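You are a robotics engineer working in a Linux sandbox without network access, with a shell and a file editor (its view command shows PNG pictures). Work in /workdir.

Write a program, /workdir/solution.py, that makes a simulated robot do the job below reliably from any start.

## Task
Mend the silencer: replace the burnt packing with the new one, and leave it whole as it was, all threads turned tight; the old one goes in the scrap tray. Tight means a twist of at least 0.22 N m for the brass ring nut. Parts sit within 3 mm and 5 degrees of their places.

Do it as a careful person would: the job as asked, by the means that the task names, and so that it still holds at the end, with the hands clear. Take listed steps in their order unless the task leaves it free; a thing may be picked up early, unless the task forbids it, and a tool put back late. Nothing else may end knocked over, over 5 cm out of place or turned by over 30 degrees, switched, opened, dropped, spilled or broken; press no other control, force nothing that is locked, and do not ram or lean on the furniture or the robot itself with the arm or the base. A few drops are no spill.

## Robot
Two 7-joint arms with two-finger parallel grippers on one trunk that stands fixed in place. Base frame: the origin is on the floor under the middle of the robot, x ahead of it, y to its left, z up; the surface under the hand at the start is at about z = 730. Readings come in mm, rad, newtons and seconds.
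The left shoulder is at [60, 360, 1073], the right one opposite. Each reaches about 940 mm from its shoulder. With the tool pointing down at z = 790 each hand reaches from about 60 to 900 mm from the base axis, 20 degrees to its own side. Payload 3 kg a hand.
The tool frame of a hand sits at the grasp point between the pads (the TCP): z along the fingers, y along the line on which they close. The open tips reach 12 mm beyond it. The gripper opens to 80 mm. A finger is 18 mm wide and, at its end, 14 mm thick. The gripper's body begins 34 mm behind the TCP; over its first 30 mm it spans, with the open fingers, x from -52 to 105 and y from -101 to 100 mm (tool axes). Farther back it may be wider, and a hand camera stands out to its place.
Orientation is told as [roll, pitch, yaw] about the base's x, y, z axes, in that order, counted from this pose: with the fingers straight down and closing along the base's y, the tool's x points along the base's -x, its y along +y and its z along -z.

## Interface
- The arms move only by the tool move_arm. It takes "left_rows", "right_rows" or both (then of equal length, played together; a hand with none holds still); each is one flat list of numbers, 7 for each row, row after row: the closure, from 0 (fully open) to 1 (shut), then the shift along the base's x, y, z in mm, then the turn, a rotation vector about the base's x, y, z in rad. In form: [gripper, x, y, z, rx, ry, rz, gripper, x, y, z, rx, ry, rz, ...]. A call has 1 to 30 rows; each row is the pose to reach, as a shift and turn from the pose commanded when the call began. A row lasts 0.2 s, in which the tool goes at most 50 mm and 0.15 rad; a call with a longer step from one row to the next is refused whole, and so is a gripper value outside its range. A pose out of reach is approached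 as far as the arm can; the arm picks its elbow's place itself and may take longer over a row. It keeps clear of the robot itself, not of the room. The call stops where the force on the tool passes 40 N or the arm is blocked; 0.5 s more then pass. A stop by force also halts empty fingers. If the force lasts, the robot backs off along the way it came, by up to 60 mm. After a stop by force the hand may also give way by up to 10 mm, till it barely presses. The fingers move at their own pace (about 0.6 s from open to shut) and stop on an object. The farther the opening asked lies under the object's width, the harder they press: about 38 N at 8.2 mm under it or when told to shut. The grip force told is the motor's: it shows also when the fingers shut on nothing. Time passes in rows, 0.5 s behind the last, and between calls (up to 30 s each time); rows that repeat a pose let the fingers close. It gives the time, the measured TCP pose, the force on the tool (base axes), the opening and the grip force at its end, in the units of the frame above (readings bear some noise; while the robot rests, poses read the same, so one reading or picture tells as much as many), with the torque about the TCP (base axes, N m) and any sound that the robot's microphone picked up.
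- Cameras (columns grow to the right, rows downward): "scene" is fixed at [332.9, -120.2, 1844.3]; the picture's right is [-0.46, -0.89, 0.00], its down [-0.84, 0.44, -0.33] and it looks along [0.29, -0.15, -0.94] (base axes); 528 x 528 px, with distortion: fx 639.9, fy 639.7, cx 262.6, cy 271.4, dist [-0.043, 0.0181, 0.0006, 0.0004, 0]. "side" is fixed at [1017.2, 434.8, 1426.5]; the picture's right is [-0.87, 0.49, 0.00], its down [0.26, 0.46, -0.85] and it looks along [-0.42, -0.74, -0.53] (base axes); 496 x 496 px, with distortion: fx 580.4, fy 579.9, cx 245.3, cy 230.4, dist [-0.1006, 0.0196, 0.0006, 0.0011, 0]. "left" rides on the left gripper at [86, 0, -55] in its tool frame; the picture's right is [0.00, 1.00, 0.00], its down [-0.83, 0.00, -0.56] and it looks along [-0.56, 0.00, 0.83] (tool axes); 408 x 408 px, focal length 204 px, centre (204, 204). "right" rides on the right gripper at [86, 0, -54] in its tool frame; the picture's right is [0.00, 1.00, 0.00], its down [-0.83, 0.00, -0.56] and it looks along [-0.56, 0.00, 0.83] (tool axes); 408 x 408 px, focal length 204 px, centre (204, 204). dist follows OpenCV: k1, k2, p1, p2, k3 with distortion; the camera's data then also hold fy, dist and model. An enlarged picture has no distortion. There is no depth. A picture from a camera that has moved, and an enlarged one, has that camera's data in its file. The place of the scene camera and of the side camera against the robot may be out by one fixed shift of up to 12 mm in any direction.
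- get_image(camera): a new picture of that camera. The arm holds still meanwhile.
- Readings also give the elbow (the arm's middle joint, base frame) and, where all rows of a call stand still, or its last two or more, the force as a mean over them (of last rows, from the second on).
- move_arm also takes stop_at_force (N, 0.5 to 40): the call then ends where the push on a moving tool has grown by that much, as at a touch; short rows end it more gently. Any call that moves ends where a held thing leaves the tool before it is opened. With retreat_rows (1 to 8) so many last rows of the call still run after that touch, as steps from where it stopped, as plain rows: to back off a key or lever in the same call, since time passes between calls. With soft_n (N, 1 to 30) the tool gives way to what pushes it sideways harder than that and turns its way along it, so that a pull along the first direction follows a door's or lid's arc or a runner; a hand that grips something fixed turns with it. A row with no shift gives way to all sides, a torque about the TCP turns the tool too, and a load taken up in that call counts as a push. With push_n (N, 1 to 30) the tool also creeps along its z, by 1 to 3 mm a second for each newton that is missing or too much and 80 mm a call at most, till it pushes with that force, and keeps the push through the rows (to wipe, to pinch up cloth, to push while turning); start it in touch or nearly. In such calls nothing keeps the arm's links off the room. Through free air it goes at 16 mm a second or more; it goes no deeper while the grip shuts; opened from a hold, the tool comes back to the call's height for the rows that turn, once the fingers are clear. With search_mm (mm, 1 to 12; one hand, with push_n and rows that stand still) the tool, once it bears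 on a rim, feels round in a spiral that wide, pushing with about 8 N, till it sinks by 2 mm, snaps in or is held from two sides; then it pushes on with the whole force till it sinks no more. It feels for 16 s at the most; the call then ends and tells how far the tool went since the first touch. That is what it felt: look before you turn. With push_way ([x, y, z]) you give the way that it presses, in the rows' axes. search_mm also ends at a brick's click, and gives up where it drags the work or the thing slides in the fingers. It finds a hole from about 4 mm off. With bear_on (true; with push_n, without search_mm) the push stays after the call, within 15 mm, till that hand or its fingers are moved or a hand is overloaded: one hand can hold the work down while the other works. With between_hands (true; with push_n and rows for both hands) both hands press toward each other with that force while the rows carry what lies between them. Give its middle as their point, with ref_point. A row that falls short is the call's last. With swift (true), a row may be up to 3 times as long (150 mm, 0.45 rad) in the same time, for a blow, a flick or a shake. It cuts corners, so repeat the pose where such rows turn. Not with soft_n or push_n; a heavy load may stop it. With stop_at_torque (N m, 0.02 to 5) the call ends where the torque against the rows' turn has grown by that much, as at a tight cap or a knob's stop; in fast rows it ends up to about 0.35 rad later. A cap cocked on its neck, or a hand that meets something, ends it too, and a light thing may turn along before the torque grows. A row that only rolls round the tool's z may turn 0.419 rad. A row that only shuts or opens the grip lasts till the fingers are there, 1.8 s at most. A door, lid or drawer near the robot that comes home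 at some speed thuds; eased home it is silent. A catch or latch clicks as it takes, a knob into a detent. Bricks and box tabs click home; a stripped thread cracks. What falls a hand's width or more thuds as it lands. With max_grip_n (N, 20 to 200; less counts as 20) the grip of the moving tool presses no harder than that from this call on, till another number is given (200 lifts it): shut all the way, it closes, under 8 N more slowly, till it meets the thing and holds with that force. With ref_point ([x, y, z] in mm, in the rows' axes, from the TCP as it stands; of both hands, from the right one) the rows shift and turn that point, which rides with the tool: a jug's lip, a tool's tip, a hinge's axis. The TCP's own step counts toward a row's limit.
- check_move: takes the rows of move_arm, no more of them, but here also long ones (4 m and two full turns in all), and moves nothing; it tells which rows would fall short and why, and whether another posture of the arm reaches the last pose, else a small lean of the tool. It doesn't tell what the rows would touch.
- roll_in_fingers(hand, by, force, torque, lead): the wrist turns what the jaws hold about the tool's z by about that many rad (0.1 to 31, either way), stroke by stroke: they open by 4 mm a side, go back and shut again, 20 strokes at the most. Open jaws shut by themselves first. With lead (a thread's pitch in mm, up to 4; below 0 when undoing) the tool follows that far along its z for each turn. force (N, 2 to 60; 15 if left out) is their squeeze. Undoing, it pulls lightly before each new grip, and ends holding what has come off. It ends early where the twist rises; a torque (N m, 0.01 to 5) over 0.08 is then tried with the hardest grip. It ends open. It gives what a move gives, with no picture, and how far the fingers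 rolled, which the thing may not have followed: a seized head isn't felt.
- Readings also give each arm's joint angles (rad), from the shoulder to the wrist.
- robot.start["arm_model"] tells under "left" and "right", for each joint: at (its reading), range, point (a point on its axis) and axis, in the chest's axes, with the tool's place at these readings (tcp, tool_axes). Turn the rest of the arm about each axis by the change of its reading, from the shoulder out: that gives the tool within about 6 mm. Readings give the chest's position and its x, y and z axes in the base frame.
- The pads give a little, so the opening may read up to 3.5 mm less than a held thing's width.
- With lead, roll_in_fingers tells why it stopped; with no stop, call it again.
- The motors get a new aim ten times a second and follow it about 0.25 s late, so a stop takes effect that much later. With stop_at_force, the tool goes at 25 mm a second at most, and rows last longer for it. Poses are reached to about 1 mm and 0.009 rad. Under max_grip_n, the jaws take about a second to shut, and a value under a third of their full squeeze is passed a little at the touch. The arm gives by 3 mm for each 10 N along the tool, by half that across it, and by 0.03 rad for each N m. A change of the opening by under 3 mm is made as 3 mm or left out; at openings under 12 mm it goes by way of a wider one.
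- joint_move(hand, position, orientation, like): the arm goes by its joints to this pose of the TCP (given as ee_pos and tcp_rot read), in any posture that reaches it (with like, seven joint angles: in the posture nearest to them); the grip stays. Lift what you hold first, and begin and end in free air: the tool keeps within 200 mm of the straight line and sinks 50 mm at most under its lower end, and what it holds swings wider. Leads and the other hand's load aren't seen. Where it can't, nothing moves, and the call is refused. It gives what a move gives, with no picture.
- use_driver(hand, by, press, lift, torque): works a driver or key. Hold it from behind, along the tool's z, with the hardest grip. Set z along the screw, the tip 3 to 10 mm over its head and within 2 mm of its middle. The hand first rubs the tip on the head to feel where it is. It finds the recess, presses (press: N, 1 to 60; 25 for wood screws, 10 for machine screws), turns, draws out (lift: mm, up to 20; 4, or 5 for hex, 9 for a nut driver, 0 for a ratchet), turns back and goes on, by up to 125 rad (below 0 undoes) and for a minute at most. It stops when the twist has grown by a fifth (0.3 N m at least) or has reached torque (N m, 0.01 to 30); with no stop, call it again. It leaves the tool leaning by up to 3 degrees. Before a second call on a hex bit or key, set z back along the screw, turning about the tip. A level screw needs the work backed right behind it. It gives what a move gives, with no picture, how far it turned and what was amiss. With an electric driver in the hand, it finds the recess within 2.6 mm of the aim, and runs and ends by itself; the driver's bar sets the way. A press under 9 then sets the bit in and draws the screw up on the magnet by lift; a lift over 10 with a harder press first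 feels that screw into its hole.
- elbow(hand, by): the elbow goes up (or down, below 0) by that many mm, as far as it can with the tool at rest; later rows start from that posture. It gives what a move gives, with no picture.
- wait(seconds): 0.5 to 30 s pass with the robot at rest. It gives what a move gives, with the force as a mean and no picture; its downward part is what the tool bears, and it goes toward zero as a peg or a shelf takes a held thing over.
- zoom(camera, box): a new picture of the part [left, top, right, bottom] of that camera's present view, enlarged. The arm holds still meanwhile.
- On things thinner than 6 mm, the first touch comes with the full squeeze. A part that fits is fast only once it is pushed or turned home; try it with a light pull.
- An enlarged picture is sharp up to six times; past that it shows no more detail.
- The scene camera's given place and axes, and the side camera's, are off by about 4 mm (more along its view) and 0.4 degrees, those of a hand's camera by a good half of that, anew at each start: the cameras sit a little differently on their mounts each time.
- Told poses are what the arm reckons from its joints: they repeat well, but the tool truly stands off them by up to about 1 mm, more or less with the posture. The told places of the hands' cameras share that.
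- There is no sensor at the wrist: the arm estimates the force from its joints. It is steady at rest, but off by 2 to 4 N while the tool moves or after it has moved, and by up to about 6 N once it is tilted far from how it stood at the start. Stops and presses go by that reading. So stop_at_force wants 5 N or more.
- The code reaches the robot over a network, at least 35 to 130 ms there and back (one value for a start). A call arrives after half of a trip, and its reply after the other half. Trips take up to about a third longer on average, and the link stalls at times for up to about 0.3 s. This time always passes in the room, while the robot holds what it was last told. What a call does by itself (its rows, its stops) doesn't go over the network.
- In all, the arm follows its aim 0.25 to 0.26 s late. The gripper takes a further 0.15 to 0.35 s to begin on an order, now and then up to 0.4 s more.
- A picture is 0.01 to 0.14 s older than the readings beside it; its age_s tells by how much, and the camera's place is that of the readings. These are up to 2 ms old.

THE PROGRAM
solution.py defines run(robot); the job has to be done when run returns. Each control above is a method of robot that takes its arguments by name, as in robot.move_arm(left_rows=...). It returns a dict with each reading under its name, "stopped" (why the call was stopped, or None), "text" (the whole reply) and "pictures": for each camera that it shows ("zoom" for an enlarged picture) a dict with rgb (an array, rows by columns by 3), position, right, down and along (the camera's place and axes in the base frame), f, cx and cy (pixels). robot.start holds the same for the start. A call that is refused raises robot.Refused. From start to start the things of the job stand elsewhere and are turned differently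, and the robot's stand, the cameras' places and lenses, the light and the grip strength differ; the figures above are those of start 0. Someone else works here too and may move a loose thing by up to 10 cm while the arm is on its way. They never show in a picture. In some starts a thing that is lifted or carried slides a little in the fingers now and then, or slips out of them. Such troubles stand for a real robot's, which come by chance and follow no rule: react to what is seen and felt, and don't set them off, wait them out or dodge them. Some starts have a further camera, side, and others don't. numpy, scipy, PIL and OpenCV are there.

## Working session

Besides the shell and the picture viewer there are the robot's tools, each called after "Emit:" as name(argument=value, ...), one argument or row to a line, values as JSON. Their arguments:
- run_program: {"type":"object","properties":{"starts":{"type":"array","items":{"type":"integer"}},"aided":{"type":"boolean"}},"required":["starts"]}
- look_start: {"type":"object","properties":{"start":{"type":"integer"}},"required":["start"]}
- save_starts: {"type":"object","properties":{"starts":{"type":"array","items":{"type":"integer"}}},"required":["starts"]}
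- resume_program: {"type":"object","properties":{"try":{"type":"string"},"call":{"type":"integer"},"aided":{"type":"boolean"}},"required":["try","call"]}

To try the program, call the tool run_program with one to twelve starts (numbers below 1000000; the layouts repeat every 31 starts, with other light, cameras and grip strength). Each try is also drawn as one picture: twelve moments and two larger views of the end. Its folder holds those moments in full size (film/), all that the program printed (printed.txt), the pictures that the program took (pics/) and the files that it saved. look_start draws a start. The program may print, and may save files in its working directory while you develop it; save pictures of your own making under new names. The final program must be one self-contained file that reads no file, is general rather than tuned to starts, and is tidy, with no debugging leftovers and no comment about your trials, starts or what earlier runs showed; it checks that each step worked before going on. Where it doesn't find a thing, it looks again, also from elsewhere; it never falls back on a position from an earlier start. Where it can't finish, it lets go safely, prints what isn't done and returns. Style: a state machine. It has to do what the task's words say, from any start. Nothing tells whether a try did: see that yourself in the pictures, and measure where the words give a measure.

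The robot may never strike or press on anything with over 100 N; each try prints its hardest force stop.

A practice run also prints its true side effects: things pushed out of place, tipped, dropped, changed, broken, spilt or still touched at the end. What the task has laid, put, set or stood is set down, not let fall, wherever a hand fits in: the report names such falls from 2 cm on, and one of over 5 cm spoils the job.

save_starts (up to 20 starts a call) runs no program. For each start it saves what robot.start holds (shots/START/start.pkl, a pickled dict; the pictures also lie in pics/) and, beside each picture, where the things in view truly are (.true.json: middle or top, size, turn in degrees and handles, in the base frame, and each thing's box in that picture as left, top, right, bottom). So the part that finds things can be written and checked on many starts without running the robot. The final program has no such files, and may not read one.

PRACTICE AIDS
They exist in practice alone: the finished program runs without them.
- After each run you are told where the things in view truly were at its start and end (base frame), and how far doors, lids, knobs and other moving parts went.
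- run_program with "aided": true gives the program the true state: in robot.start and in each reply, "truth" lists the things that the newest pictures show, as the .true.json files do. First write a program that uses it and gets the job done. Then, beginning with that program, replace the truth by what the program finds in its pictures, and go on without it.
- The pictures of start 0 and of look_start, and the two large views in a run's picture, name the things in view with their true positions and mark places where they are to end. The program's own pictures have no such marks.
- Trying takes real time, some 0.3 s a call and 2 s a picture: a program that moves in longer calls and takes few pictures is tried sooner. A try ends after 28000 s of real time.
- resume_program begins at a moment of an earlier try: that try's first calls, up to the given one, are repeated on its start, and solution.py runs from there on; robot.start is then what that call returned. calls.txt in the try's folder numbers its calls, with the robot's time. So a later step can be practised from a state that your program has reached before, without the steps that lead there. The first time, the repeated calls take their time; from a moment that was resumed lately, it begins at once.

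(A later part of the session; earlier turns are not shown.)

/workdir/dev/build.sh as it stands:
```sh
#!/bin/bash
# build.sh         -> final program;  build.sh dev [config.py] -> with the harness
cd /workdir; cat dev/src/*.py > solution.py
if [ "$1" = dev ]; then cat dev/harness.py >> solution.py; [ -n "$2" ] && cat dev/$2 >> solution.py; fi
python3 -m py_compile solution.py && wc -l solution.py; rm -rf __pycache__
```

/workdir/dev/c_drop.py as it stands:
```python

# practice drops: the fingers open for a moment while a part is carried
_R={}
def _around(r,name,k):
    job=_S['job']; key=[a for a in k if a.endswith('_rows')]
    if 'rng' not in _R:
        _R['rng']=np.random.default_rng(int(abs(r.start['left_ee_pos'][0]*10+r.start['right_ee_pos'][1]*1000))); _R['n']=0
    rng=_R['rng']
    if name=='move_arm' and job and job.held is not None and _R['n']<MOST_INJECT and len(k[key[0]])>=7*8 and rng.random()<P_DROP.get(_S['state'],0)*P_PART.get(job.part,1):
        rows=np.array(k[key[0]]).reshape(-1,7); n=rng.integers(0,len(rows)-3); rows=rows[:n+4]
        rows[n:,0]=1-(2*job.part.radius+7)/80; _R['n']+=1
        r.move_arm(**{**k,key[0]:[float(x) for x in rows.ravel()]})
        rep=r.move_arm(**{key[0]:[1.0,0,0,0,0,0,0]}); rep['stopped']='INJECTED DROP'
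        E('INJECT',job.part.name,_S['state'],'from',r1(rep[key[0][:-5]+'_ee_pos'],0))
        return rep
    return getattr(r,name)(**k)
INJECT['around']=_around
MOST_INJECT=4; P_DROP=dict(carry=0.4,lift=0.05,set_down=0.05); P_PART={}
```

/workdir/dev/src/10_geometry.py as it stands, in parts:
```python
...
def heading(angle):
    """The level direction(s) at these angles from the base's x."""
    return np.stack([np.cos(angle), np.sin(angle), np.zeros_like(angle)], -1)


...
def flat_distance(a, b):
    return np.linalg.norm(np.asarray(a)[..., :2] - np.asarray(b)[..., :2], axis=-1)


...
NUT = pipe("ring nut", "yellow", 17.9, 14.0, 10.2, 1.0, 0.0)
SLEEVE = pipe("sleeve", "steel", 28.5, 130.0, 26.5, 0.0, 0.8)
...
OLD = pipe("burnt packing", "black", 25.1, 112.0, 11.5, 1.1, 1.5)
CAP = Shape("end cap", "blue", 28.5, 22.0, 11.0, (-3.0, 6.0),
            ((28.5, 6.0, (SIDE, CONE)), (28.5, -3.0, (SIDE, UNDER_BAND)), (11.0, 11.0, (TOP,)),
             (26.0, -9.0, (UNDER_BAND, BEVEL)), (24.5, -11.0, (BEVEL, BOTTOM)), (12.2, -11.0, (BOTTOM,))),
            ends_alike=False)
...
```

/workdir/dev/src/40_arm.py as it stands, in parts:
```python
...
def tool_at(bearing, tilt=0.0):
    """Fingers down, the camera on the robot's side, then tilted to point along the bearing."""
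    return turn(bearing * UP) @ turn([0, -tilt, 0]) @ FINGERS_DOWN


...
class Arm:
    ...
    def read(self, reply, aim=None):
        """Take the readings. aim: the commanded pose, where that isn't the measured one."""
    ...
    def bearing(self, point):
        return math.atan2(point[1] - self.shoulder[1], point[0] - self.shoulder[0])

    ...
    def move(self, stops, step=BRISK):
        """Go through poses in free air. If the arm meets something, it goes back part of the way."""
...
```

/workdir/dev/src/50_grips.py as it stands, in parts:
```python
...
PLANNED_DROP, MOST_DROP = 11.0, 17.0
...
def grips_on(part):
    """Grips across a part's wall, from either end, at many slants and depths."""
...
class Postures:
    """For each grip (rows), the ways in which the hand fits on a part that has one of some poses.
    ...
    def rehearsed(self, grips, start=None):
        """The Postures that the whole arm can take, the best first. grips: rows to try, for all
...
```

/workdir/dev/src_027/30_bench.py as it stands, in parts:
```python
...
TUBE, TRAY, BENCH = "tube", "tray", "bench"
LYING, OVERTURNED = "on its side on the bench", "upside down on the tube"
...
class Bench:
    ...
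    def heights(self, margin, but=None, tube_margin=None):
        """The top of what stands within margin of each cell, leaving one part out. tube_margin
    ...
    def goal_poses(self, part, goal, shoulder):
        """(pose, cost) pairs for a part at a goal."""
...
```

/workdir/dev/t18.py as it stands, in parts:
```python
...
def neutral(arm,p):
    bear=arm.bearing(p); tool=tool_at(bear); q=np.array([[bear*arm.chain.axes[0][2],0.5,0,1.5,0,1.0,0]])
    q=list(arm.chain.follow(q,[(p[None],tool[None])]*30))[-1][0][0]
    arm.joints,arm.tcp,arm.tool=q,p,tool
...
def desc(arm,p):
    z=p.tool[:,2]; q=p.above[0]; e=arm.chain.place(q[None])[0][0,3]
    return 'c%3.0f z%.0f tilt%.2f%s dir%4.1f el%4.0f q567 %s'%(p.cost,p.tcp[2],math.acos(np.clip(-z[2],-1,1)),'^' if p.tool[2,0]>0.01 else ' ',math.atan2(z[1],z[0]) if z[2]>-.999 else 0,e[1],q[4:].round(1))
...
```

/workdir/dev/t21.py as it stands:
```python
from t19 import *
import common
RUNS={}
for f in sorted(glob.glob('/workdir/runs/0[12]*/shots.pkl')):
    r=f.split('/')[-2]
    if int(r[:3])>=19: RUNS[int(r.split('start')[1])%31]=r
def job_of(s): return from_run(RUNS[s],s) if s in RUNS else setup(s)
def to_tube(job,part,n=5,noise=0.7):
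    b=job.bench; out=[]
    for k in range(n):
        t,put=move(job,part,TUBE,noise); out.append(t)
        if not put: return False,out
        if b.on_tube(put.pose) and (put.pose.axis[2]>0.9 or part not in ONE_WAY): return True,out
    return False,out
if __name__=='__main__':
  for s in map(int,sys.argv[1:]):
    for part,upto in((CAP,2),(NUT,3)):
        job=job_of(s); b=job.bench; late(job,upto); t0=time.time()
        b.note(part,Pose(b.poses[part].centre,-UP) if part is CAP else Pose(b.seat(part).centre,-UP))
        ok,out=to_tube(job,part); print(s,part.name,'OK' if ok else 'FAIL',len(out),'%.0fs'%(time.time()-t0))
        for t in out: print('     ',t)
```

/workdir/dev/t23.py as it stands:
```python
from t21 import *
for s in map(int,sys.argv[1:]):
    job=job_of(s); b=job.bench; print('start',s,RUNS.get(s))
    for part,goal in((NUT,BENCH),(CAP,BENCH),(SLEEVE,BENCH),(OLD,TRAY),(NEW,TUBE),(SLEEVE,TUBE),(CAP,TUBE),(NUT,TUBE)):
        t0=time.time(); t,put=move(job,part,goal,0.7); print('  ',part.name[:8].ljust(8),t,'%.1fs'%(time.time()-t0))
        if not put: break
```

```bash
cd /workdir/dev; cat > t24.py <<'E'
from t21 import *
job=job_of(29); b=job.bench; arm=job.arm
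for part,goal in((NUT,BENCH),(CAP,BENCH),(SLEEVE,BENCH)):
    t,put=move(job,part,goal,0.7); print(part.name,t,put.pose.centre.round())
part=OLD; G=grips_on(part); pose=b.poses[part]
S=Postures(arm,b,part,G,[(pose,0)])
print('source grips finite',np.isfinite(S.costs).any(1).sum(), 'of',len(G.costs), arm.joints.round(2), arm.tcp)
for goal in (TRAY,BENCH,LYING):
    places=b.goal_poses(part,goal,arm.shoulder); print(goal,[(p.centre.round(),c) for p,c in places][:3])
    T=Postures(arm,b,part,G,places,PLANNED_DROP)
    print(' both',(np.isfinite(S.costs).any(1)&np.isfinite(T.costs).any(1)).sum())
for g in range(len(G.costs)):
    if np.isfinite(S.costs[g]).any(): print(g,G.tcps[g].round(),G.tools[g][:,2].round(2),np.isfinite(S.costs[g]).sum(),[desc(arm,p) for p in S.rehearsed(g)[:1]])
im=np.clip((b.heights(0)-730)*1.2,0,255).astype(np.uint8)[::-1,::-1]; cv2.imwrite('t.png',cv2.resize(im,None,fx=2,fy=2,interpolation=0))
E
python3 t24.py | cut -c1-200 | head -90; grep -n "== \(reach\|carry\|make_room\)" -A3 ../runs/026_start29/log.txt | cut -c1-170 | head -50
```

```text
ring nut c  1 z926 tilt0.20  dir-0.1 el 336 q567 [-0.   0.8  0. ] -> c 19 z746 tilt0.20  dir-0.3 el 279 q567 [-0.1  0.5  0. ] bench up+1 aside 7 [756. 134. 737.]
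end cap c  3 z910 tilt0.00  dir 0.0 el 333 q567 [-0.   1.1  0. ] -> c 42 z751 tilt0.01  dir 0.0 el 288 q567 [-0.1  0.6  0. ] bench up+1 aside 9 [684. 158. 741.]
sleeve c  2 z895 tilt0.50  dir-0.1 el 341 q567 [0.  0.5 0. ] -> c 50 z857 tilt0.50  dir 0.3 el 244 q567 [-0.2  0.5  0.7] bench up+1 aside 29 [852. 146. 795.]
source grips finite 128 of 654 [ 0.26  1.62 -0.   -0.43  0.    1.94  0.  ] [ 850.66896781  146.09396173 1000.        ]
tray [(array([615., 267., 790.]), 0), (array([591., 253., 790.]), 28), (array([639., 281., 790.]), 28)]
 both 123
bench [(array([744., 194., 786.]), np.float64(49.93860749154085)), (array([792., 182., 786.]), np.float64(79.89506569154493)), (array([792.,  26., 786.]), np.float64(91.13986265893443))]
 both 124
on its side on the bench [(array([876., -10., 755.]), np.float64(101.54071279990848)), (array([804.,  38., 755.]), np.float64(106.49713760052673)), (array([828., -10., 755.]), np.float64(114.964072051
 both 119
0 [ 4.  0. 59.] [-1.  0. -0.] 3 []
1 [ 4.  0. 58.] [-1.  0. -0.] 3 []
2 [ 4.  0. 57.] [-1.  0. -0.] 3 []
3 [ 4.  0. 56.] [-1.  0. -0.] 3 []
4 [ 4.  0. 55.] [-1.  0. -0.] 3 []
5 [ 4.  0. 54.] [-1.  0. -0.] 3 []
6 [ 4.  0. 53.] [-1.  0. -0.] 3 []
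7 [ 4.  0. 52.] [-1.  0. -0.] 3 []
8 [ 4.  0. 51.] [-1.  0. -0.] 3 []
9 [ 4.  0. 50.] [-1.  0. -0.] 3 []
10 [ 4.  0. 49.] [-1.  0. -0.] 3 []
11 [ 4.  0. 48.] [-1.  0. -0.] 3 []
12 [ 4.  0. 47.] [-1.  0. -0.] 3 []
13 [ 4.  0. 46.] [-1.  0. -0.] 3 []
14 [ 4.  0. 44.] [-1.  0. -0.] 3 []
15 [ 4.  0. 42.] [-1.  0. -0.] 1 []
16 [ 4.  0. 40.] [-1.  0. -0.] 1 []
17 [ 4.  0. 38.] [-1.  0. -0.] 1 []
18 [ 4.  0. 34.] [-1.  0. -0.] 1 []
19 [ 4.  0. 26.] [-1.  0. -0.] 1 []
20 [ 4.  0. 11.] [-1.  0. -0.] 1 []
21 [ 0.  0. 60.] [-0.93  0.   -0.36] 15 []
22 [ 0.  0. 59.] [-0.93  0.   -0.36] 15 []
23 [ 0.  0. 58.] [-0.93  0.   -0.36] 15 []
24 [ 0.  0. 57.] [-0.93  0.   -0.36] 15 []
25 [ 0.  0. 56.] [-0.93  0.   -0.36] 15 []
26 [ 0.  0. 55.] [-0.93  0.   -0.36] 15 []
27 [ 0.  0. 54.] [-0.93  0.   -0.36] 10 []
28 [ 0.  0. 53.] [-0.93  0.   -0.36] 10 []
29 [ 0.  0. 52.] [-0.93  0.   -0.36] 10 []
30 [ 0.  0. 51.] [-0.93  0.   -0.36] 10 []
31 [ 0.  0. 50.] [-0.93  0.   -0.36] 10 []
32 [ 0.  0. 49.] [-0.93  0.   -0.36] 10 []
33 [ 0.  0. 48.] [-0.93  0.   -0.36] 10 []
34 [ 0.  0. 47.] [-0.93  0.   -0.36] 10 []
35 [ 0.  0. 46.] [-0.93  0.   -0.36] 10 []
36 [ 0.  0. 44.] [-0.93  0.   -0.36] 9 []
37 [ 0.  0. 42.] [-0.93  0.   -0.36] 9 []
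38 [ 0.  0. 40.] [-0.93  0.   -0.36] 9 []
39 [ 0.  0. 38.] [-0.93  0.   -0.36] 9 []
40 [ 0.  0. 34.] [-0.93  0.   -0.36] 3 []
41 [ 0.  0. 61.] [-0.81  0.   -0.58] 15 []
42 [ 0.  0. 60.] [-0.81  0.   -0.58] 15 []
43 [ 0.  0. 59.] [-0.81  0.   -0.58] 15 []
44 [ 0.  0. 58.] [-0.81  0.   -0.58] 15 []
45 [ 0.  0. 57.] [-0.81  0.   -0.58] 15 []
46 [ 0.  0. 56.] [-0.81  0.   -0.58] 15 []
47 [ 0.  0. 55.] [-0.81  0.   -0.58] 15 []
48 [ 0.  0. 54.] [-0.81  0.   -0.58] 15 []
49 [ 0.  0. 53.] [-0.81  0.   -0.58] 15 []
50 [ 0.  0. 52.] [-0.81  0.   -0.58] 15 []
51 [ 0.  0. 51.] [-0.81  0.   -0.58] 15 []
52 [ 0.  0. 50.] [-0.81  0.   -0.58] 15 []
53 [ 0.  0. 49.] [-0.81  0.   -0.58] 15 []
54 [ 0.  0. 48.] [-0.81  0.   -0.58] 15 []
55 [ 0.  0. 47.] [-0.81  0.   -0.58] 15 []
56 [ 0.  0. 46.] [-0.81  0.   -0.58] 15 []
57 [ 0.  0. 44.] [-0.81  0.   -0.58] 15 []
58 [ 0.  0. 42.] [-0.81  0.   -0.58] 15 []
59 [ 0.  0. 40.] [-0.81  0.   -0.58] 15 []
60 [ 0.  0. 38.] [-0.81  0.   -0.58] 15 []
61 [ 0.  0. 63.] [-0.64  0.   -0.76] 17 []
62 [ 0.  0. 62.] [-0.64  0.   -0.76] 17 []
63 [ 0.  0. 61.] [-0.64  0.   -0.76] 17 []
129 [ 0.  0. 63.] [-0.2   0.   -0.98] 7 []
152 [ 0.  0. 62.] [ 0.  0. -1.] 24 []
175 [ 0.  0. 63.] [ 0.2   0.   -0.98] 7 []
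244 [ 0.  0. 63.] [ 0.64  0.   -0.76] 17 []
245 [ 0.  0. 62.] [ 0.64  0.   -0.76] 17 []
246 [ 0.  0. 61.] [ 0.64  0.   -0.76] 17 []
266 [ 0.  0. 61.] [ 0.81  0.   -0.58] 9 []
267 [ 0.  0. 60.] [ 0.81  0.   -0.58] 9 []
268 [ 0.  0. 59.] [ 0.81  0.   -0.58] 9 []
269 [ 0.  0. 58.] [ 0.81  0.   -0.58] 9 []
270 [ 0.  0. 57.] [ 0.81  0.   -0.58] 9 []
271 [ 0.  0. 56.] [ 0.81  0.   -0.58] 9 []
272 [ 0.  0. 55.] [ 0.81  0.   -0.58] 9 []
273 [ 0.  0. 54.] [ 0.81  0.   -0.58] 9 []
274 [ 0.  0. 53.] [ 0.81  0.   -0.58] 9 []
275 [ 0.  0. 52.] [ 0.81  0.   -0.58] 9 []
63:41 193s == carry ring nut bench
64-43 197s    move_arm 17 {} [756.1, 134.1, 798.0] [-0.003, 0.0, 1.002] F [-0.5, -0.9, -0.8] w 34.4 q7 1.258 el [342.0, 253.0, 1198.0]  
65-43 197s == align ring nut bench
66-44 197s    zoom {'camera': 'left', 'box': [131, 207, 277, 354]}
--
80:49 208s == reach end cap bench
81-51 211s    move_arm 1 {'max_grip_n': 40.0} [756.1, 134.0, 793.8] [-0.003, 0.0, 1.002] F [-1.8, -1.0, -1.0] w 79.5 q7 1.258 el [343.0, 252.0, 1195.0]  
82-52 214s    move_arm 14 {} [788.0, 284.9, 956.3] [0.0, 0.0, -0.103] F [1.1, 1.2, 0.9] w 79.5 q7 0.012 el [324.0, 337.0, 1264.0]  
83-52 214s == grasp end cap bench
--
92:57 225s == carry end cap bench
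93-59 230s    move_arm 16 {} [683.1, 158.0, 814.3] [0.0, -0.004, -0.307] F [0.8, -0.1, -0.2] w 56.3 q7 0.065 el [314.0, 294.0, 1268.0]  
94-59 230s == align end cap bench
95-60 230s    zoom {'camera': 'left', 'box': [103, 168, 304, 369]}
--
110:65 241s == reach sleeve bench
111-67 244s    move_arm 1 {'max_grip_n': 40.0} [683.0, 157.9, 799.5] [0.0, -0.004, -0.307] F [1.5, 0.8, -0.9] w 79.2 q7 0.066 el [319.0, 293.0, 1260.0]  
112-68 247s    move_arm 10 {} [788.1, 285.1, 943.0] [-0.005, -0.499, -0.096] F [-1.8, -0.7, -0.7] w 79.2 q7 0.037 el [290.0, 342.0, 1304.0]  
113-68 247s == grasp sleeve bench
--
154:89 282s == reach sleeve bench
155-91 287s    move_arm 1 {'max_grip_n': 40.0} [748.9, 276.9, 1061.4] [0.005, 0.0, -1.015] F [-0.2, -0.2, -0.4] w 79.9 q7 -0.85 el [276.0, 348.0, 1318.0]  
156-92 290s    move_arm 11 {} [788.4, 283.9, 942.9] [-0.002, -0.501, -0.101] F [-2.1, 0.9, -1.0] w 79.9 q7 -0.012 el [290.0, 334.0, 1304.0]  
157-92 290s == grasp sleeve bench
--
167:98 307s == carry sleeve bench
168-100 312s    move_arm 16 {} [852.0, 145.8, 912.1] [0.004, -0.504, -0.263] F [0.3, 1.2, -3.1] w 56.3 q7 0.028 el [341.0, 288.0, 1223.0]  
169-100 312s == align sleeve bench
170-101 312s    zoom {'camera': 'left', 'box': [51, 34, 357, 340]}
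--
184:106 323s == reach burnt packing tray
185-108 326s    move_arm 1 {'max_grip_n': 40.0} [852.5, 145.8, 904.1] [0.002, -0.503, -0.262] F [-0.4, 0.2, -3.0] w 72.2 q7 0.028 el [343.0, 287.0, 1218.0]  
186-109 331s    move_arm 20 {} [788.1, 285.0, 936.8] [0.002, 0.949, -1.933] F [-1.4, 1.5, -0.5] w 72.2 q7 -1.124 el [311.0, 249.0, 1250.0]  
187-110 332s    move_arm 3 {'stop_at_force': 7.0} [788.2, 284.7, 932.0] [0.002, 0.949, -1.933] F [-0.5, 1.5, -0.3] w 72.2 q7 -1.119 el [312.0, 248.0, 1248.0]  
--
198:116 350s == carry burnt packing tray
199-118 354s    move_arm 17 {} [614.4, 267.0, 886.8] [-0.007, 0.951, -1.48] F [0.6, 0.7, -1.8] w 49.8 q7 -0.71 el [267.0, 232.0, 1290.0]  
200-118 354s == align burnt packing tray
201-119 354s    zoom {'camera': 'left', 'box': [100, 199, 310, 408]}
--
216:125 365s == reach new packing tube
217-127 368s    move_arm 1 {'max_grip_n': 40.0} [614.9, 266.9, 884.6] [-0.005, 0.951, -1.48] F [-1.2, 0.7, 0.9] w 71.8 q7 -0.707 el [269.0, 233.0, 1289.0]  
218-128 372s    move_arm 18 {} [708.6, 376.4, 897.0] [-0.003, -0.347, 0.023] F [1.3, 0.0, -1.1] w 71.8 q7 -0.087 el [266.0, 354.0, 1326.0]  
219-129 374s    move_arm 4 {'stop_at_force': 7.0} [708.4, 376.5, 887.9] [-0.002, -0.347, 0.021] F [1.1, -1.3, -0.5] w 71.8 q7 -0.091 el [271.0, 354.0, 1323.0]  
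--
232:135 386s == carry new packing tube
233-137 390s    move_arm 15 {} [787.9, 284.9, 1052.3] [0.003, -0.346, -0.106] F [0.9, 1.7, -1.2] w 49.7 q7 -0.021 el [261.0, 333.0, 1329.0]  
234-137 390s == align new packing tube
235-138 390s    zoom {'camera': 'left', 'box': [75, 85, 329, 339]}
--
```

```bash
cd /workdir/dev; python3 - <<'E'
s=open('t18.py').read()
s=s.replace("    bear=arm.bearing(p); tool=tool_at(bear);","    bear=arm.bearing(p); p=p-max(flat_distance(p,arm.shoulder)-700,0)*heading(bear); tool=tool_at(bear);")
open('t18.py','w').write(s)
E
(python3 t23.py $(seq 0 15) > /tmp/a.txt &  python3 t23.py $(seq 16 30) > /tmp/b.txt; wait); cat /tmp/a.txt /tmp/b.txt | grep  "NO \|side on" | cut -c1-200; grep -h -A8 "start 29" /tmp/b.txt | cut -c1-200; cat /tmp/a.txt /tmp/b.txt | grep -c "tube up"
```

```text
start 29 026_start29
   ring nut c  1 z926 tilt0.20  dir-0.1 el 336 q567 [-0.   0.8  0. ] -> c 19 z745 tilt0.22  dir-0.3 el 279 q567 [-0.1  0.5  0. ] bench up+1 aside 7 2.4s
   end cap  c  3 z910 tilt0.00  dir 0.0 el 333 q567 [-0.   1.1  0. ] -> c 42 z752 tilt0.01  dir 0.0 el 287 q567 [-0.1  0.7  0. ] bench up+1 aside 8 1.5s
   sleeve   c  2 z895 tilt0.50  dir-0.1 el 341 q567 [0.  0.5 0. ] -> c 42 z860 tilt0.50  dir-0.3 el 290 q567 [-0.   0.4  0. ] bench up+1 aside 4 1.7s
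   burnt pa c  8 z875 tilt0.95^ dir 1.2 el 264 q567 [-0.9  1.2 -1.3] -> c  4 z834 tilt0.93^ dir 1.7 el 240 q567 [-0.7  1.3 -0.7] tray up+1 aside 26 1.7s
   new pack c 10 z830 tilt0.95^ dir-0.8 el 400 q567 [1.7 0.6 0.8] -> c  6 z875 tilt0.95^ dir-0.9 el 367 q567 [1.2 0.7 1.4] tube up+1 aside 9 1.3s
   sleeve   c  2 z858 tilt0.50  dir-0.3 el 289 q567 [-0.   0.4  0. ] -> c  2 z896 tilt0.51  dir-0.1 el 342 q567 [ 0.   0.5 -0. ] tube up+1 aside 0 1.1s
   end cap  c  1 z747 tilt0.00  dir 0.0 el 287 q567 [-0.1  0.7  0. ] -> c  4 z910 tilt0.02  dir 0.0 el 334 q567 [ 0.   1.1 -0. ] tube up+1 aside 0 0.7s
   ring nut c  2 z745 tilt0.20  dir-0.3 el 278 q567 [-0.1  0.5  0. ] -> c  1 z931 tilt0.20  dir-0.1 el 336 q567 [-0.   0.8  0. ] tube up+1 aside 0 0.9s
124
```

```bash
cd /workdir; dev/build.sh; python3 - <<'E'
import ast,re,collections
src=open('solution.py').read(); t=ast.parse(src)
words=collections.Counter(re.findall(r'[A-Za-z_]\w*',src))
names=set()
for n in ast.walk(t):
    if isinstance(n,(ast.FunctionDef,ast.ClassDef)): names.add(n.name)
    if isinstance(n,ast.Name) and isinstance(n.ctx,ast.Store): names.add(n.id)
    if isinstance(n,ast.Attribute) and isinstance(n.ctx,ast.Store): names.add(n.attr)
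    if isinstance(n,ast.alias): names.add(n.asname or n.name)
    if isinstance(n,ast.arg): names.add(n.arg)
print('once:',[n for n in names if words[n]<2])
# unused locals
for f in ast.walk(t):
    if isinstance(f,ast.FunctionDef):
        st={n.id for n in ast.walk(f) if isinstance(n,ast.Name) and isinstance(n.ctx,ast.Store)}|{a.arg for a in f.args.args}
        ld={n.id for n in ast.walk(f) if isinstance(n,ast.Name) and isinstance(n.ctx,ast.Load)}
        u=st-ld-{'_','self'}
        if u: print(f.name,u)
print(collections.Counter(len(l)//5*5 for l in src.split('\n') if len(l)>100))
print([ (i+1,len(l)) for i,l in enumerate(src.split('\n')) if len(l)>114])
E
```

```text
1915 solution.py
once: []
Counter({100: 30, 105: 23, 110: 16, 115: 3})
[(135, 115), (927, 115), (1630, 116)]
```

```bash
cd /workdir; dev/build.sh dev c_drop.py
```

```text
2018 solution.py
```

Emit:
run_program(
  starts=[29,24,25,28,30,23],
  aided=true,
)

```text
start 29: the program ran to its end; ended at 463 s after 163 calls; force stops 0; side effects: none; picture: runs/029_start29/film.png
truly, at the start (base frame, mm): new packing middle [709.0, 377.0, 786.0], turned 112.0 degrees; silencer sleeve middle [788.0, 286.0, 832.0], turned -45.0 degrees; blue end cap middle [788.0, 286.0, 900.0], turned -45.0 degrees; brass ring nut middle [788.0, 286.0, 918.0], turned -45.0 degrees; scrap tray top [613.0, 266.0, 734.0], turned -61.0 degrees; large white bulb middle [387.0, 433.0, 757.0], turned -45.0 degrees; small orange bulb middle [421.0, 399.0, 754.0], turned -45.0 degrees; small orange bulb middle [455.0, 365.0, 754.0], turned -45.0 degrees; wide red lens middle [562.0, 421.0, 757.0], turned -45.0 degrees; bulb rack middle [421.0, 399.0, 737.0], turned -45.0 degrees; red reflector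 button middle [472.0, 462.0, 737.0], turned -45.0 degrees; round orange lens middle [322.0, 534.0, 754.0], turned -45.0 degrees; chrome reflector bowl middle [428.0, 520.0, 741.0], turned -45.0 degrees; round orange lens middle [393.0, 604.0, 754.0], turned -45.0 degrees
truly, at the end (base frame, mm): new packing middle [789.0, 286.0, 831.0], turned 97.0 degrees; silencer sleeve middle [962.0, 176.0, 759.0], turned 159.0 degrees; blue end cap middle [686.0, 171.0, 741.0], turned -67.0 degrees; brass ring nut middle [757.0, 136.0, 737.0], turned 163.0 degrees; burnt packing middle [615.0, 267.0, 790.0], turned -19.0 degrees; scrap tray top [613.0, 266.0, 734.0], turned -61.0 degrees; door middle [470.0, -541.0, 999.0], turned to 0.1 degrees (shut 0.0, open 100.0)
truly, parts that move: door turns from 0 (shut) to 100 (open) degrees: 0.1 at the start, 0.1 to 0.1 on the way, 0.1 at the end
51 straighten ['left hand out of reach, approached as far as the arm can: row 1']
133 straighten ['left hand out of reach, approached as far as the arm can: row 1']
144 INJECT sleeve carry from [828.0, 201.0, 940.0]
144 SLID silencer sleeve [29.0, 2.0, 52.0] [-33.0, 5.0, 224.0] at [962. 176. 759.] tilt 90 carry
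carry: the arm was stopped: INJECTED DROP
159 make_room sleeve
The hand can't get at the sleeve.
Not done: the silencer isn't put together with the new packing.
Not done: the ring nut hasn't been turned tight.
t 463.4 calls 162 cpu 38 setbacks 1

start 24: the program ran to its end; ended at 1165 s after 437 calls; force stops 1, the hardest at 40 N; side effects: none; picture: runs/029_start24/film.png
truly, at the start (base frame, mm): new packing middle [795.0, -191.0, 786.0], turned -37.0 degrees; silencer sleeve middle [760.0, -305.0, 832.0], turned -90.0 degrees; blue end cap middle [760.0, -305.0, 900.0], turned -90.0 degrees; brass ring nut middle [760.0, -305.0, 918.0], turned -90.0 degrees; scrap tray top [648.0, -190.0, 734.0], turned -95.0 degrees; large white bulb middle [580.0, 83.0, 757.0], turned -90.0 degrees; small orange bulb middle [580.0, 35.0, 754.0], turned -90.0 degrees; small orange bulb middle [580.0, -13.0, 754.0], turned -90.0 degrees
truly, at the end (base frame, mm): new packing middle [761.0, -305.0, 831.0], turned -46.0 degrees; silencer sleeve middle [760.0, -305.0, 832.0], turned -110.0 degrees; blue end cap middle [760.0, -305.0, 900.0], turned 128.0 degrees; brass ring nut middle [760.0, -305.0, 918.0], turned 101.0 degrees; burnt packing middle [647.0, -189.0, 790.0], turned -69.0 degrees; scrap tray top [648.0, -190.0, 734.0], turned -95.0 degrees
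44 unscrew the force on the tool passed its limit at 40 N (the readings are from after the stop); the commanded pose is n
lift: the ring nut slipped out of the fingers
50 straighten ['right hand out of reach, approached as far as the arm can: row 1']
63 INJECT ring nut carry from [714.0, -350.0, 944.0]
63 SLID brass ring nut [-1.0, 0.0, 1.0] [-21.0, -1.0, 204.0] at [ 703. -333.  740.] tilt 10 carry
carry: the arm was stopped: INJECTED DROP
68 straighten ['right hand out of reach, approached as far as the arm can: row 1']
108 INJECT sleeve lift from [759.0, -304.0, 985.0]
lift: the sleeve slipped out of the fingers
113 straighten ['right hand out of reach, approached as far as the arm can: row 1']
136 straighten ['right hand out of reach, approached as far as the arm can: row 1']
157 straighten ['right hand out of reach, approached as far as the arm can: row 1']
208 INJECT end cap carry from [747.0, -319.0, 958.0]
208 SLID blue end cap [-2.0, -1.0, 3.0] [33.0, -153.0, 218.0] at [ 724. -474.  741.] tilt 0 carry
208 MOVED brass ring nut [ 703. -333.  740.] [ 654. -376.  748.] tilt 90 carry tcp [660.0, -430.0, 798.0]
carry: the arm was stopped: INJECTED DROP
233 INJECT end cap carry from [731.0, -433.0, 900.0]
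233 SLID blue end cap [-2.0, 0.0, 4.0] [-1.0, -70.0, 160.0] at [ 697. -496.  741.] tilt 180 carry
carry: the arm was stopped: INJECTED DROP
286 straighten ['right hand out of reach, approached as far as the arm can: row 1']
319 straighten ['right hand out of reach, approached as far as the arm can: row 1']
340 straighten ['right hand out of reach, approached as far as the arm can: row 1']
386 straighten ['right hand out of reach, approached as far as the arm can: row 1']
412 straighten ['right hand out of reach, approached as far as the arm can: row 1']
The silencer is mended, its nut is tight, and the burnt packing is in the tray.
t 1165.1 calls 433 cpu 77 setbacks 5

start 25: the program ran to its end; ended at 780 s after 266 calls; force stops 0; side effects: sil burnt was dropped, not set down; burnt packing was let fall 18 cm into its place; picture: runs/029_start25/film.png
truly, at the start (base frame, mm): new packing middle [850.0, -122.0, 786.0], turned -41.0 degrees; silencer sleeve middle [760.0, -255.0, 832.0], turned -90.0 degrees; blue end cap middle [760.0, -255.0, 900.0], turned -90.0 degrees; brass ring nut middle [760.0, -255.0, 918.0], turned -90.0 degrees; scrap tray top [624.0, -153.0, 734.0], turned -87.0 degrees; small orange bulb middle [580.0, 37.0, 754.0], turned -90.0 degrees; wide red lens middle [695.0, 0.0, 757.0], turned -90.0 degrees; small orange bulb middle [580.0, 85.0, 754.0], turned -90.0 degrees; large white bulb middle [580.0, 133.0, 757.0], turned -90.0 degrees; bulb rack middle [580.0, 85.0, 737.0], turned -90.0 degrees; red reflector button middle [660.0, 93.0, 737.0], turned -90.0 degrees; chrome reflector bowl middle [670.0, 165.0, 741.0], turned -90.0 degrees; round orange lens middle [605.0, 250.0, 754.0], turned -90.0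 degrees; scrap tray middle [624.0, -153.0, 747.0], turned -87.0 degrees; round orange lens middle [705.0, 250.0, 754.0], turned -90.0 degrees; black lamp housing middle [785.0, 115.0, 744.0], turned -90.0 degrees
truly, at the end (base frame, mm): new packing middle [760.0, -256.0, 831.0], turned -50.0 degrees; silencer sleeve middle [760.0, -255.0, 832.0], turned -27.0 degrees; blue end cap middle [760.0, -255.0, 900.0], turned -61.0 degrees; brass ring nut middle [760.0, -255.0, 918.0], turned 58.0 degrees; burnt packing middle [614.0, -153.0, 759.0], turned -55.0 degrees; scrap tray top [621.0, -151.0, 734.0], turned -86.0 degrees
44 INJECT ring nut carry from [715.0, -340.0, 878.0]
44 SLID brass ring nut [-0.0, 1.0, 6.0] [-15.0, 6.0, 141.0] at [ 710. -324.  737.] tilt 0 carry
carry: the arm was stopped: INJECTED DROP
49 straighten ['right hand out of reach, approached as far as the arm can: row 1']
80 INJECT sleeve lift from [762.0, -254.0, 933.0]
lift: the sleeve slipped out of the fingers
100 INJECT sleeve carry from [758.0, -323.0, 1034.0]
100 SLID silencer sleeve [0.0, 0.0, 62.0] [-23.0, -149.0, 277.0] at [ 788. -473.  759.] tilt 90 carry
carry: the arm was stopped: INJECTED DROP
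127 INJECT burnt packing carry from [710.0, -216.0, 1004.0]
carry: the arm was stopped: INJECTED DROP
132 straighten ['right hand out of reach, approached as far as the arm can: row 1']
173 straighten ['right hand out of reach, approached as far as the arm can: row 1']
203 straighten ['right hand out of reach, approached as far as the arm can: row 1']
241 straighten ['right hand out of reach, approached as far as the arm can: row 1']
The silencer is mended, its nut is tight, and the burnt packing is in the tray.
t 780.5 calls 262 cpu 51 setbacks 4

start 28: the program ran to its end; ended at 904 s after 402 calls; force stops 0; side effects: sil burnt was dropped, not set down; burnt packing was let fall 8 cm into its place; picture: runs/029_start28/film.png
truly, at the start (base frame, mm): new packing middle [788.0, -124.0, 786.0], turned 38.0 degrees; silencer sleeve middle [760.0, -305.0, 832.0], turned -90.0 degrees; blue end cap middle [760.0, -305.0, 900.0], turned -90.0 degrees; brass ring nut middle [760.0, -305.0, 918.0], turned -90.0 degrees; scrap tray top [623.0, -261.0, 734.0], turned -107.0 degrees; large white bulb middle [580.0, 83.0, 757.0], turned -90.0 degrees; small orange bulb middle [580.0, 35.0, 754.0], turned -90.0 degrees; small orange bulb middle [580.0, -13.0, 754.0], turned -90.0 degrees; bulb rack middle [580.0, 35.0, 737.0], turned -90.0 degrees; wide red lens middle [695.0, -50.0, 757.0], turned -90.0 degrees; red reflector button middle [660.0, 43.0, 737.0], turned -90.0 degrees; round orange lens middle [605.0, 200.0, 754.0], turned -90.0 degrees; chrome reflector bowl middle [670.0, 115.0, 741.0], turned -90.0 degrees; round orange lens middle [705.0, 200.0, 754.0], turned -90.0 degrees
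truly, at the end (base frame, mm): new packing middle [761.0, -305.0, 831.0], turned 9.0 degrees; silencer sleeve middle [760.0, -305.0, 832.0], turned -75.0 degrees; blue end cap middle [760.0, -305.0, 900.0], turned -107.0 degrees; brass ring nut middle [657.0, -655.0, 748.0], turned -77.0 degrees; burnt packing middle [669.0, -283.0, 790.0], turned -86.0 degrees; scrap tray top [623.0, -261.0, 734.0], turned -107.0 degrees
43 INJECT ring nut carry from [739.0, -364.0, 944.0]
43 SLID brass ring nut [-1.0, -0.0, 5.0] [230.0, 263.0, 198.0] at [ 662. -706.  748.] tilt 90 carry
carry: the arm was stopped: INJECTED DROP
48 straighten ['right hand out of reach, approached as far as the arm can: row 1']
231 straighten ['right hand out of reach, approached as far as the arm can: row 1']
242 INJECT burnt packing carry from [631.0, -267.0, 886.0]
carry: the arm was stopped: INJECTED DROP
247 straighten ['right hand out of reach, approached as far as the arm can: row 1']
262 INJECT new packing lift from [787.0, -123.0, 880.0]
lift: the new packing slipped out of the fingers
267 straighten ['right hand out of reach, approached as far as the arm can: row 1']
295 straighten ['right hand out of reach, approached as far as the arm can: row 1']
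332 make_room ring nut
338 MOVED brass ring nut [ 663. -707.  747.] [ 664. -696.  748.] tilt 90 make_room tcp [661.0, -707.0, 780.0]
354 make_room ring nut
360 MOVED brass ring nut [ 663. -695.  747.] [ 665. -690.  747.] tilt 90 make_room tcp [663.0, -697.0, 780.0]
375 make_room ring nut
381 MOVED brass ring nut [ 665. -690.  747.] [ 663. -675.  748.] tilt 96 make_room tcp [663.0, -695.0, 779.0]
382 MOVED brass ring nut [ 663. -675.  748.] [ 657. -655.  748.] tilt 90 make_room tcp [663.0, -660.0, 776.0]
396 make_room ring nut
The hand can't get at the ring nut.
Not done: the silencer isn't put together with the new packing.
Not done: the ring nut hasn't been turned tight.
t 903.8 calls 399 cpu 145 setbacks 3

start 30: the program ran to its end; ended at 895 s after 326 calls; force stops 0; side effects: none; picture: runs/029_start30/film.png
truly, at the start (base frame, mm): new packing middle [851.0, -91.0, 786.0], turned 69.0 degrees; silencer sleeve middle [760.0, -255.0, 832.0], turned -90.0 degrees; blue end cap middle [760.0, -255.0, 900.0], turned -90.0 degrees; brass ring nut middle [760.0, -255.0, 918.0], turned -90.0 degrees; scrap tray top [651.0, -132.0, 734.0], turned -82.0 degrees; small orange bulb middle [580.0, 37.0, 754.0], turned -90.0 degrees; wide red lens middle [695.0, 0.0, 757.0], turned -90.0 degrees; small orange bulb middle [580.0, 85.0, 754.0], turned -90.0 degrees; large white bulb middle [580.0, 133.0, 757.0], turned -90.0 degrees
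truly, at the end (base frame, mm): new packing middle [760.0, -254.0, 831.0], turned 26.0 degrees; silencer sleeve middle [760.0, -255.0, 832.0], turned 47.0 degrees; blue end cap middle [761.0, -255.0, 900.0], turned -69.0 degrees; brass ring nut middle [760.0, -255.0, 918.0], turned -21.0 degrees; burnt packing middle [647.0, -142.0, 790.0], turned 53.0 degrees; scrap tray top [651.0, -131.0, 734.0], turned -81.0 degrees
43 INJECT ring nut carry from [721.0, -329.0, 902.0]
43 SLID brass ring nut [2.0, -0.0, 5.0] [-6.0, -7.0, 163.0] at [ 727. -320.  740.] tilt 10 carry
carry: the arm was stopped: INJECTED DROP
48 straighten ['right hand out of reach, approached as far as the arm can: row 1']
89 INJECT sleeve carry from [683.0, -389.0, 911.0]
89 SLID silencer sleeve [2.0, 0.0, 61.0] [13.0, -58.0, 152.0] at [ 669. -447.  759.] tilt 90 carry
carry: the arm was stopped: INJECTED DROP
121 INJECT burnt packing carry from [707.0, -194.0, 952.0]
carry: the arm was stopped: INJECTED DROP
126 straighten ['right hand out of reach, approached as far as the arm can: row 1']
143 MOVED blue end cap [ 612. -310.  741.] [ 546. -363.  741.] tilt 0 reach tcp [572.0, -264.0, 905.0]
189 straighten ['right hand out of reach, approached as far as the arm can: row 1']
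202 INJECT sleeve carry from [667.0, -465.0, 816.0]
202 SLID silencer sleeve [42.0, 0.0, 32.0] [-6.0, -14.0, 64.0] at [ 670. -433.  759.] tilt 90 carry
carry: the arm was stopped: INJECTED DROP
207 straighten ['right hand out of reach, approached as far as the arm can: row 1']
248 straighten ['right hand out of reach, approached as far as the arm can: row 1']
281 straighten ['right hand out of reach, approached as far as the arm can: row 1']
301 straighten ['right hand out of reach, approached as far as the arm can: row 1']
The silencer is mended, its nut is tight, and the burnt packing is in the tray.
t 894.9 calls 322 cpu 71 setbacks 4

start 23: the program ran to its end; ended at 693 s after 218 calls; force stops 0; side effects: sil burnt was dropped, not set down; burnt packing was let fall 8 cm into its place; picture: runs/029_start23/film.png
truly, at the start (base frame, mm): new packing middle [824.0, -204.0, 786.0], turned -144.0 degrees; silencer sleeve middle [760.0, -305.0, 832.0], turned -90.0 degrees; blue end cap middle [760.0, -305.0, 900.0], turned -90.0 degrees; brass ring nut middle [760.0, -305.0, 918.0], turned -90.0 degrees; scrap tray top [637.0, -197.0, 734.0], turned -87.0 degrees; small orange bulb middle [580.0, 35.0, 754.0], turned -90.0 degrees; small orange bulb middle [580.0, -13.0, 754.0], turned -90.0 degrees; large white bulb middle [580.0, 83.0, 757.0], turned -90.0 degrees; bulb rack middle [580.0, 35.0, 737.0], turned -90.0 degrees; wide red lens middle [695.0, -50.0, 757.0], turned -90.0 degrees; round orange lens middle [605.0, 200.0, 754.0], turned -90.0 degrees; red reflector button middle [660.0, 43.0, 737.0], turned -90.0 degrees; chrome reflector bowl middle [670.0, 115.0, 741.0], turned -90.0 degrees
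truly, at the end (base frame, mm): new packing middle [760.0, -305.0, 831.0], turned -168.0 degrees; silencer sleeve middle [760.0, -305.0, 832.0], turned -91.0 degrees; blue end cap middle [760.0, -305.0, 900.0], turned -91.0 degrees; brass ring nut middle [760.0, -305.0, 918.0], turned -32.0 degrees; burnt packing middle [649.0, -203.0, 790.0], turned -78.0 degrees; scrap tray top [637.0, -197.0, 734.0], turned -87.0 degrees
43 INJECT ring nut carry from [720.0, -398.0, 857.0]
43 SLID brass ring nut [1.0, -0.0, 6.0] [5.0, 4.0, 120.0] at [ 714. -403.  737.] tilt 0 carry
carry: the arm was stopped: INJECTED DROP
48 straighten ['right hand out of reach, approached as far as the arm can: row 1']
98 INJECT burnt packing carry from [637.0, -196.0, 896.0]
carry: the arm was stopped: INJECTED DROP
103 straighten ['right hand out of reach, approached as far as the arm can: row 1']
140 straighten ['right hand out of reach, approached as far as the arm can: row 1']
The silencer is mended, its nut is tight, and the burnt packing is in the tray.
t 693.1 calls 216 cpu 40 setbacks 2
```

```bash
cd /workdir; ls runs/029_start25 ; for f in runs/0[12]*/printed.txt; do if ! grep -q INJECT $f; then grep -H "slipped\|left the\|SLID" $f | cut -c1-190; fi; done | sed 's#runs/##; s#/printed.txt##' | tail -70
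```

```text
calls.txt
film
film.png
log.txt
pics
printed.txt
shots.pkl
solution.py
017_start16:193 SLID blue end cap [-0.0, -1.0, 1.0] [-0.0, -1.0, 9.0] at [ 760. -255.  900.] tilt 0 release
017_start5:43 SLID brass ring nut [1.0, -0.0, 6.0] [1.0, 1.0, 9.0] at [ 731. -416.  838.] tilt 0 carry
017_start5:156 SLID new packing [10.0, 0.0, 50.0] [13.0, -1.0, 62.0] at [ 760. -306.  831.] tilt 0 release
017_start5:177 SLID silencer sleeve [1.0, 1.0, 57.0] [1.0, 1.0, 62.0] at [ 760. -305.  832.] tilt 0 release
017_start5:196 SLID blue end cap [-1.0, 0.0, 3.0] [-1.0, 0.0, 11.0] at [ 760. -305.  900.] tilt 0 release
017_start9:65 SLID blue end cap [2.0, 0.0, 12.0] [1.0, 0.0, 9.0] at [745.  86. 741.] tilt 0 release
017_start9:176 SLID silencer sleeve [21.0, -0.0, 55.0] [21.0, 0.0, 59.0] at [824. 251. 832.] tilt 0 release
017_start9:195 SLID blue end cap [1.0, -0.0, 4.0] [2.0, -0.0, 11.0] at [824. 251. 900.] tilt 0 release
018_start1:132 SLID new packing [-1.0, 1.0, 48.0] [0.0, 1.0, 62.0] at [ 760. -305.  831.] tilt 0 release
018_start1:153 SLID silencer sleeve [12.0, 0.0, 55.0] [13.0, 0.0, 60.0] at [ 760. -305.  832.] tilt 0 release
018_start1:172 SLID blue end cap [1.0, 0.0, 2.0] [1.0, 0.0, 10.0] at [ 760. -305.  900.] tilt 0 release
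018_start10:166 SLID new packing [26.0, -1.0, 50.0] [30.0, -1.0, 56.0] at [ 760. -305.  831.] tilt 0 release
018_start10:187 SLID silencer sleeve [-1.0, 0.0, 58.0] [-2.0, -2.0, 62.0] at [ 760. -305.  832.] tilt 0 release
018_start10:207 SLID blue end cap [-0.0, -0.0, 2.0] [-2.0, -1.0, 11.0] at [ 760. -305.  900.] tilt 0 release
018_start3:155 SLID new packing [-0.0, 1.0, 49.0] [-0.0, 1.0, 62.0] at [ 760. -255.  831.] tilt 0 release
018_start3:176 SLID silencer sleeve [11.0, 1.0, 56.0] [12.0, 1.0, 61.0] at [ 760. -255.  832.] tilt 0 release
018_start3:195 SLID blue end cap [1.0, 1.0, 3.0] [1.0, 1.0, 12.0] at [ 760. -255.  900.] tilt 0 release
018_start4:65 SLID blue end cap [4.0, 0.0, 11.0] [20.0, 0.0, 52.0] at [816. 182. 741.] tilt 0 set_down
018_start4:set_down: the end cap slipped out of the fingers
018_start4:134 SLID new packing [-1.0, -0.0, 50.0] [-1.0, -1.0, 63.0] at [753. 321. 831.] tilt 0 release
018_start4:155 SLID silencer sleeve [-1.0, -0.0, 58.0] [-1.0, -0.0, 62.0] at [753. 322. 832.] tilt 0 release
018_start4:170 SLID blue end cap [1.0, 1.0, 5.0] [86.0, -67.0, 179.0] at [776. 180. 741.] tilt 0 carry
018_start4:carry: the arm was stopped: stopped in row 11 (left hand): the held thing left the tool; the commanded pose is now the measured one
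018_start4:197 SLID blue end cap [0.0, 0.0, 4.0] [3.0, 0.0, 12.0] at [753. 322. 900.] tilt 0 release
018_start6:43 SLID brass ring nut [-1.0, 1.0, 6.0] [1.0, -1.0, 6.0] at [ 675. -384.  804.] tilt 0 carry
018_start6:131 SLID new packing [12.0, -0.0, 48.0] [15.0, -0.0, 62.0] at [ 760. -305.  831.] tilt 0 release
018_start6:152 SLID silencer sleeve [2.0, -1.0, 57.0] [2.0, -1.0, 61.0] at [ 760. -305.  832.] tilt 0 release
018_start6:171 SLID blue end cap [0.0, -1.0, 2.0] [0.0, -1.0, 10.0] at [ 760. -305.  900.] tilt 0 release
018_start7:86 SLID silencer sleeve [0.0, -0.0, 61.0] [0.0, 0.0, 86.0] at [ 637. -466.  795.] tilt 0 set_down
018_start7:set_down: the sleeve slipped out of the fingers
018_start7:135 SLID new packing [10.0, -0.0, 55.0] [12.0, -0.0, 63.0] at [ 759. -255.  831.] tilt 0 release
018_start7:156 SLID silencer sleeve [-1.0, -0.0, 57.0] [-1.0, -0.0, 61.0] at [ 760. -255.  832.] tilt 0 release
018_start7:175 SLID blue end cap [-2.0, -0.0, 2.0] [-1.0, -0.0, 10.0] at [ 760. -255.  900.] tilt 0 release
018_start8:43 SLID brass ring nut [1.0, -0.0, 6.0] [-3.0, 5.0, 161.0] at [733. 241. 737.] tilt 0 carry
018_start8:carry: the arm was stopped: stopped in row 15 (left hand): the held thing left the tool; the commanded pose is now the measured one
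018_start8:136 SLID new packing [0.0, -1.0, 49.0] [1.0, -2.0, 63.0] at [752. 321. 831.] tilt 0 release
018_start8:158 SLID silencer sleeve [-1.0, -0.0, 57.0] [0.0, 1.0, 61.0] at [753. 322. 832.] tilt 0 release
018_start8:178 SLID blue end cap [1.0, -0.0, 5.0] [2.0, -1.0, 12.0] at [753. 321. 900.] tilt 0 release
018_start8:197 SLID burnt packing [-0.0, -0.0, 45.0] [-0.0, -0.0, 41.0] at [673. 446. 786.] tilt 0 release
018_start8:315 SLID burnt packing [1.0, -1.0, 44.0] [-0.0, -0.0, 41.0] at [674. 445. 786.] tilt 0 release
018_start8:398 SLID burnt packing [1.0, 0.0, 43.0] [1.0, -1.0, 41.0] at [672. 445. 786.] tilt 0 release
022_start22:277 SLID brass ring nut [1.0, 1.0, 0.0] [-49.0, 0.0, -0.0] at [ 760. -305.  924.] tilt 0 give_up
022_start22:278 SLID brass ring nut [-49.0, 0.0, -0.0] [-430.0, -107.0, 256.0] at [ 760. -305.  924.] tilt 0 give_up
022_start26:215 SLID blue end cap [-8.0, -0.0, -1.0] [2.0, 0.0, 0.0] at [753. 322. 904.] tilt 180 give_up
022_start26:216 SLID blue end cap [2.0, 0.0, 0.0] [52.0, 0.0, -0.0] at [753. 322. 904.] tilt 180 give_up
022_start26:217 SLID blue end cap [52.0, 0.0, -0.0] [-423.0, 121.0, 276.0] at [753. 322. 904.] tilt 180 give_up
022_start29:43 SLID brass ring nut [-2.0, -0.0, 6.0] [21.0, -20.0, 102.0] at [728. 125. 739.] tilt 1 carry
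022_start29:carry: the arm was stopped: stopped in row 28 (left hand): the held thing left the tool; the commanded pose is now the measured one
022_start29:218 SLID blue end cap [-7.0, 0.0, 1.0] [-57.0, -0.0, 1.0] at [789. 286. 900.] tilt 0 give_up
022_start29:219 SLID blue end cap [-57.0, -0.0, 1.0] [-459.0, 88.0, 279.0] at [789. 286. 900.] tilt 0 give_up
023_start116:lift: the ring nut slipped out of the fingers
023_start116:carry: the arm was stopped: stopped in row 20 (right hand): the held thing left the tool; the commanded pose is now the measured one
023_start116:carry: the arm was stopped: stopped in row 16 (right hand): the held thing left the tool; the commanded pose is now the measured one
023_start117:carry: the arm was stopped: stopped in row 13 (right hand): the held thing left the tool; the commanded pose is now the measured one
023_start117:lift: the sleeve slipped out of the fingers
023_start121:lift: the end cap slipped out of the fingers
023_start123:carry: the arm was stopped: stopped in row 3 (right hand): the held thing left the tool; the commanded pose is now the measured one
025_start9:48 SLID brass ring nut [0.0, 0.0, 8.0] [0.0, -0.0, 12.0] at [719. 374. 789.] tilt 1 carry
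026_start29:lift: the sleeve slipped out of the fingers
026_start29:176 SLID blue end cap [-0.0, 2.0, 18.0] [-5.0, 17.0, 184.0] at [742. 235. 741.] tilt 180 carry
026_start29:carry: the arm was stopped: stopped in row 9 (left hand): the held thing left the tool; the commanded pose is now the measured one
026_start29:268 SLID blue end cap [0.0, 2.0, 8.0] [1.0, 1.0, 13.0] at [789. 286. 904.] tilt 179 set_down
026_start29:277 SLID blue end cap [1.0, 2.0, 12.0] [3.0, 1.0, 18.0] at [683. 436. 791.] tilt 179 carry
026_start29:align: the end cap slipped out of the fingers
026_start29:316 SLID blue end cap [-1.0, 1.0, 6.0] [-0.0, 2.0, 9.0] at [788. 286. 954.] tilt 180 carry
027_start22:203 SLID blue end cap [-6.0, -1.0, 5.0] [-8.0, 1.0, 4.0] at [ 711. -306.  957.] tilt 94 carry
027_start22:252 SLID blue end cap [-11.0, 0.0, 4.0] [-13.0, 1.0, 3.0] at [ 725. -301.  971.] tilt 78 carry
027_start9:43 SLID brass ring nut [-0.0, 0.0, 5.0] [-0.0, 0.0, 10.0] at [744. 386. 830.] tilt 0 carry
027_start9:lift: the sleeve slipped out of the fingers
027_start9:lift: the ring nut slipped out of the fingers
```

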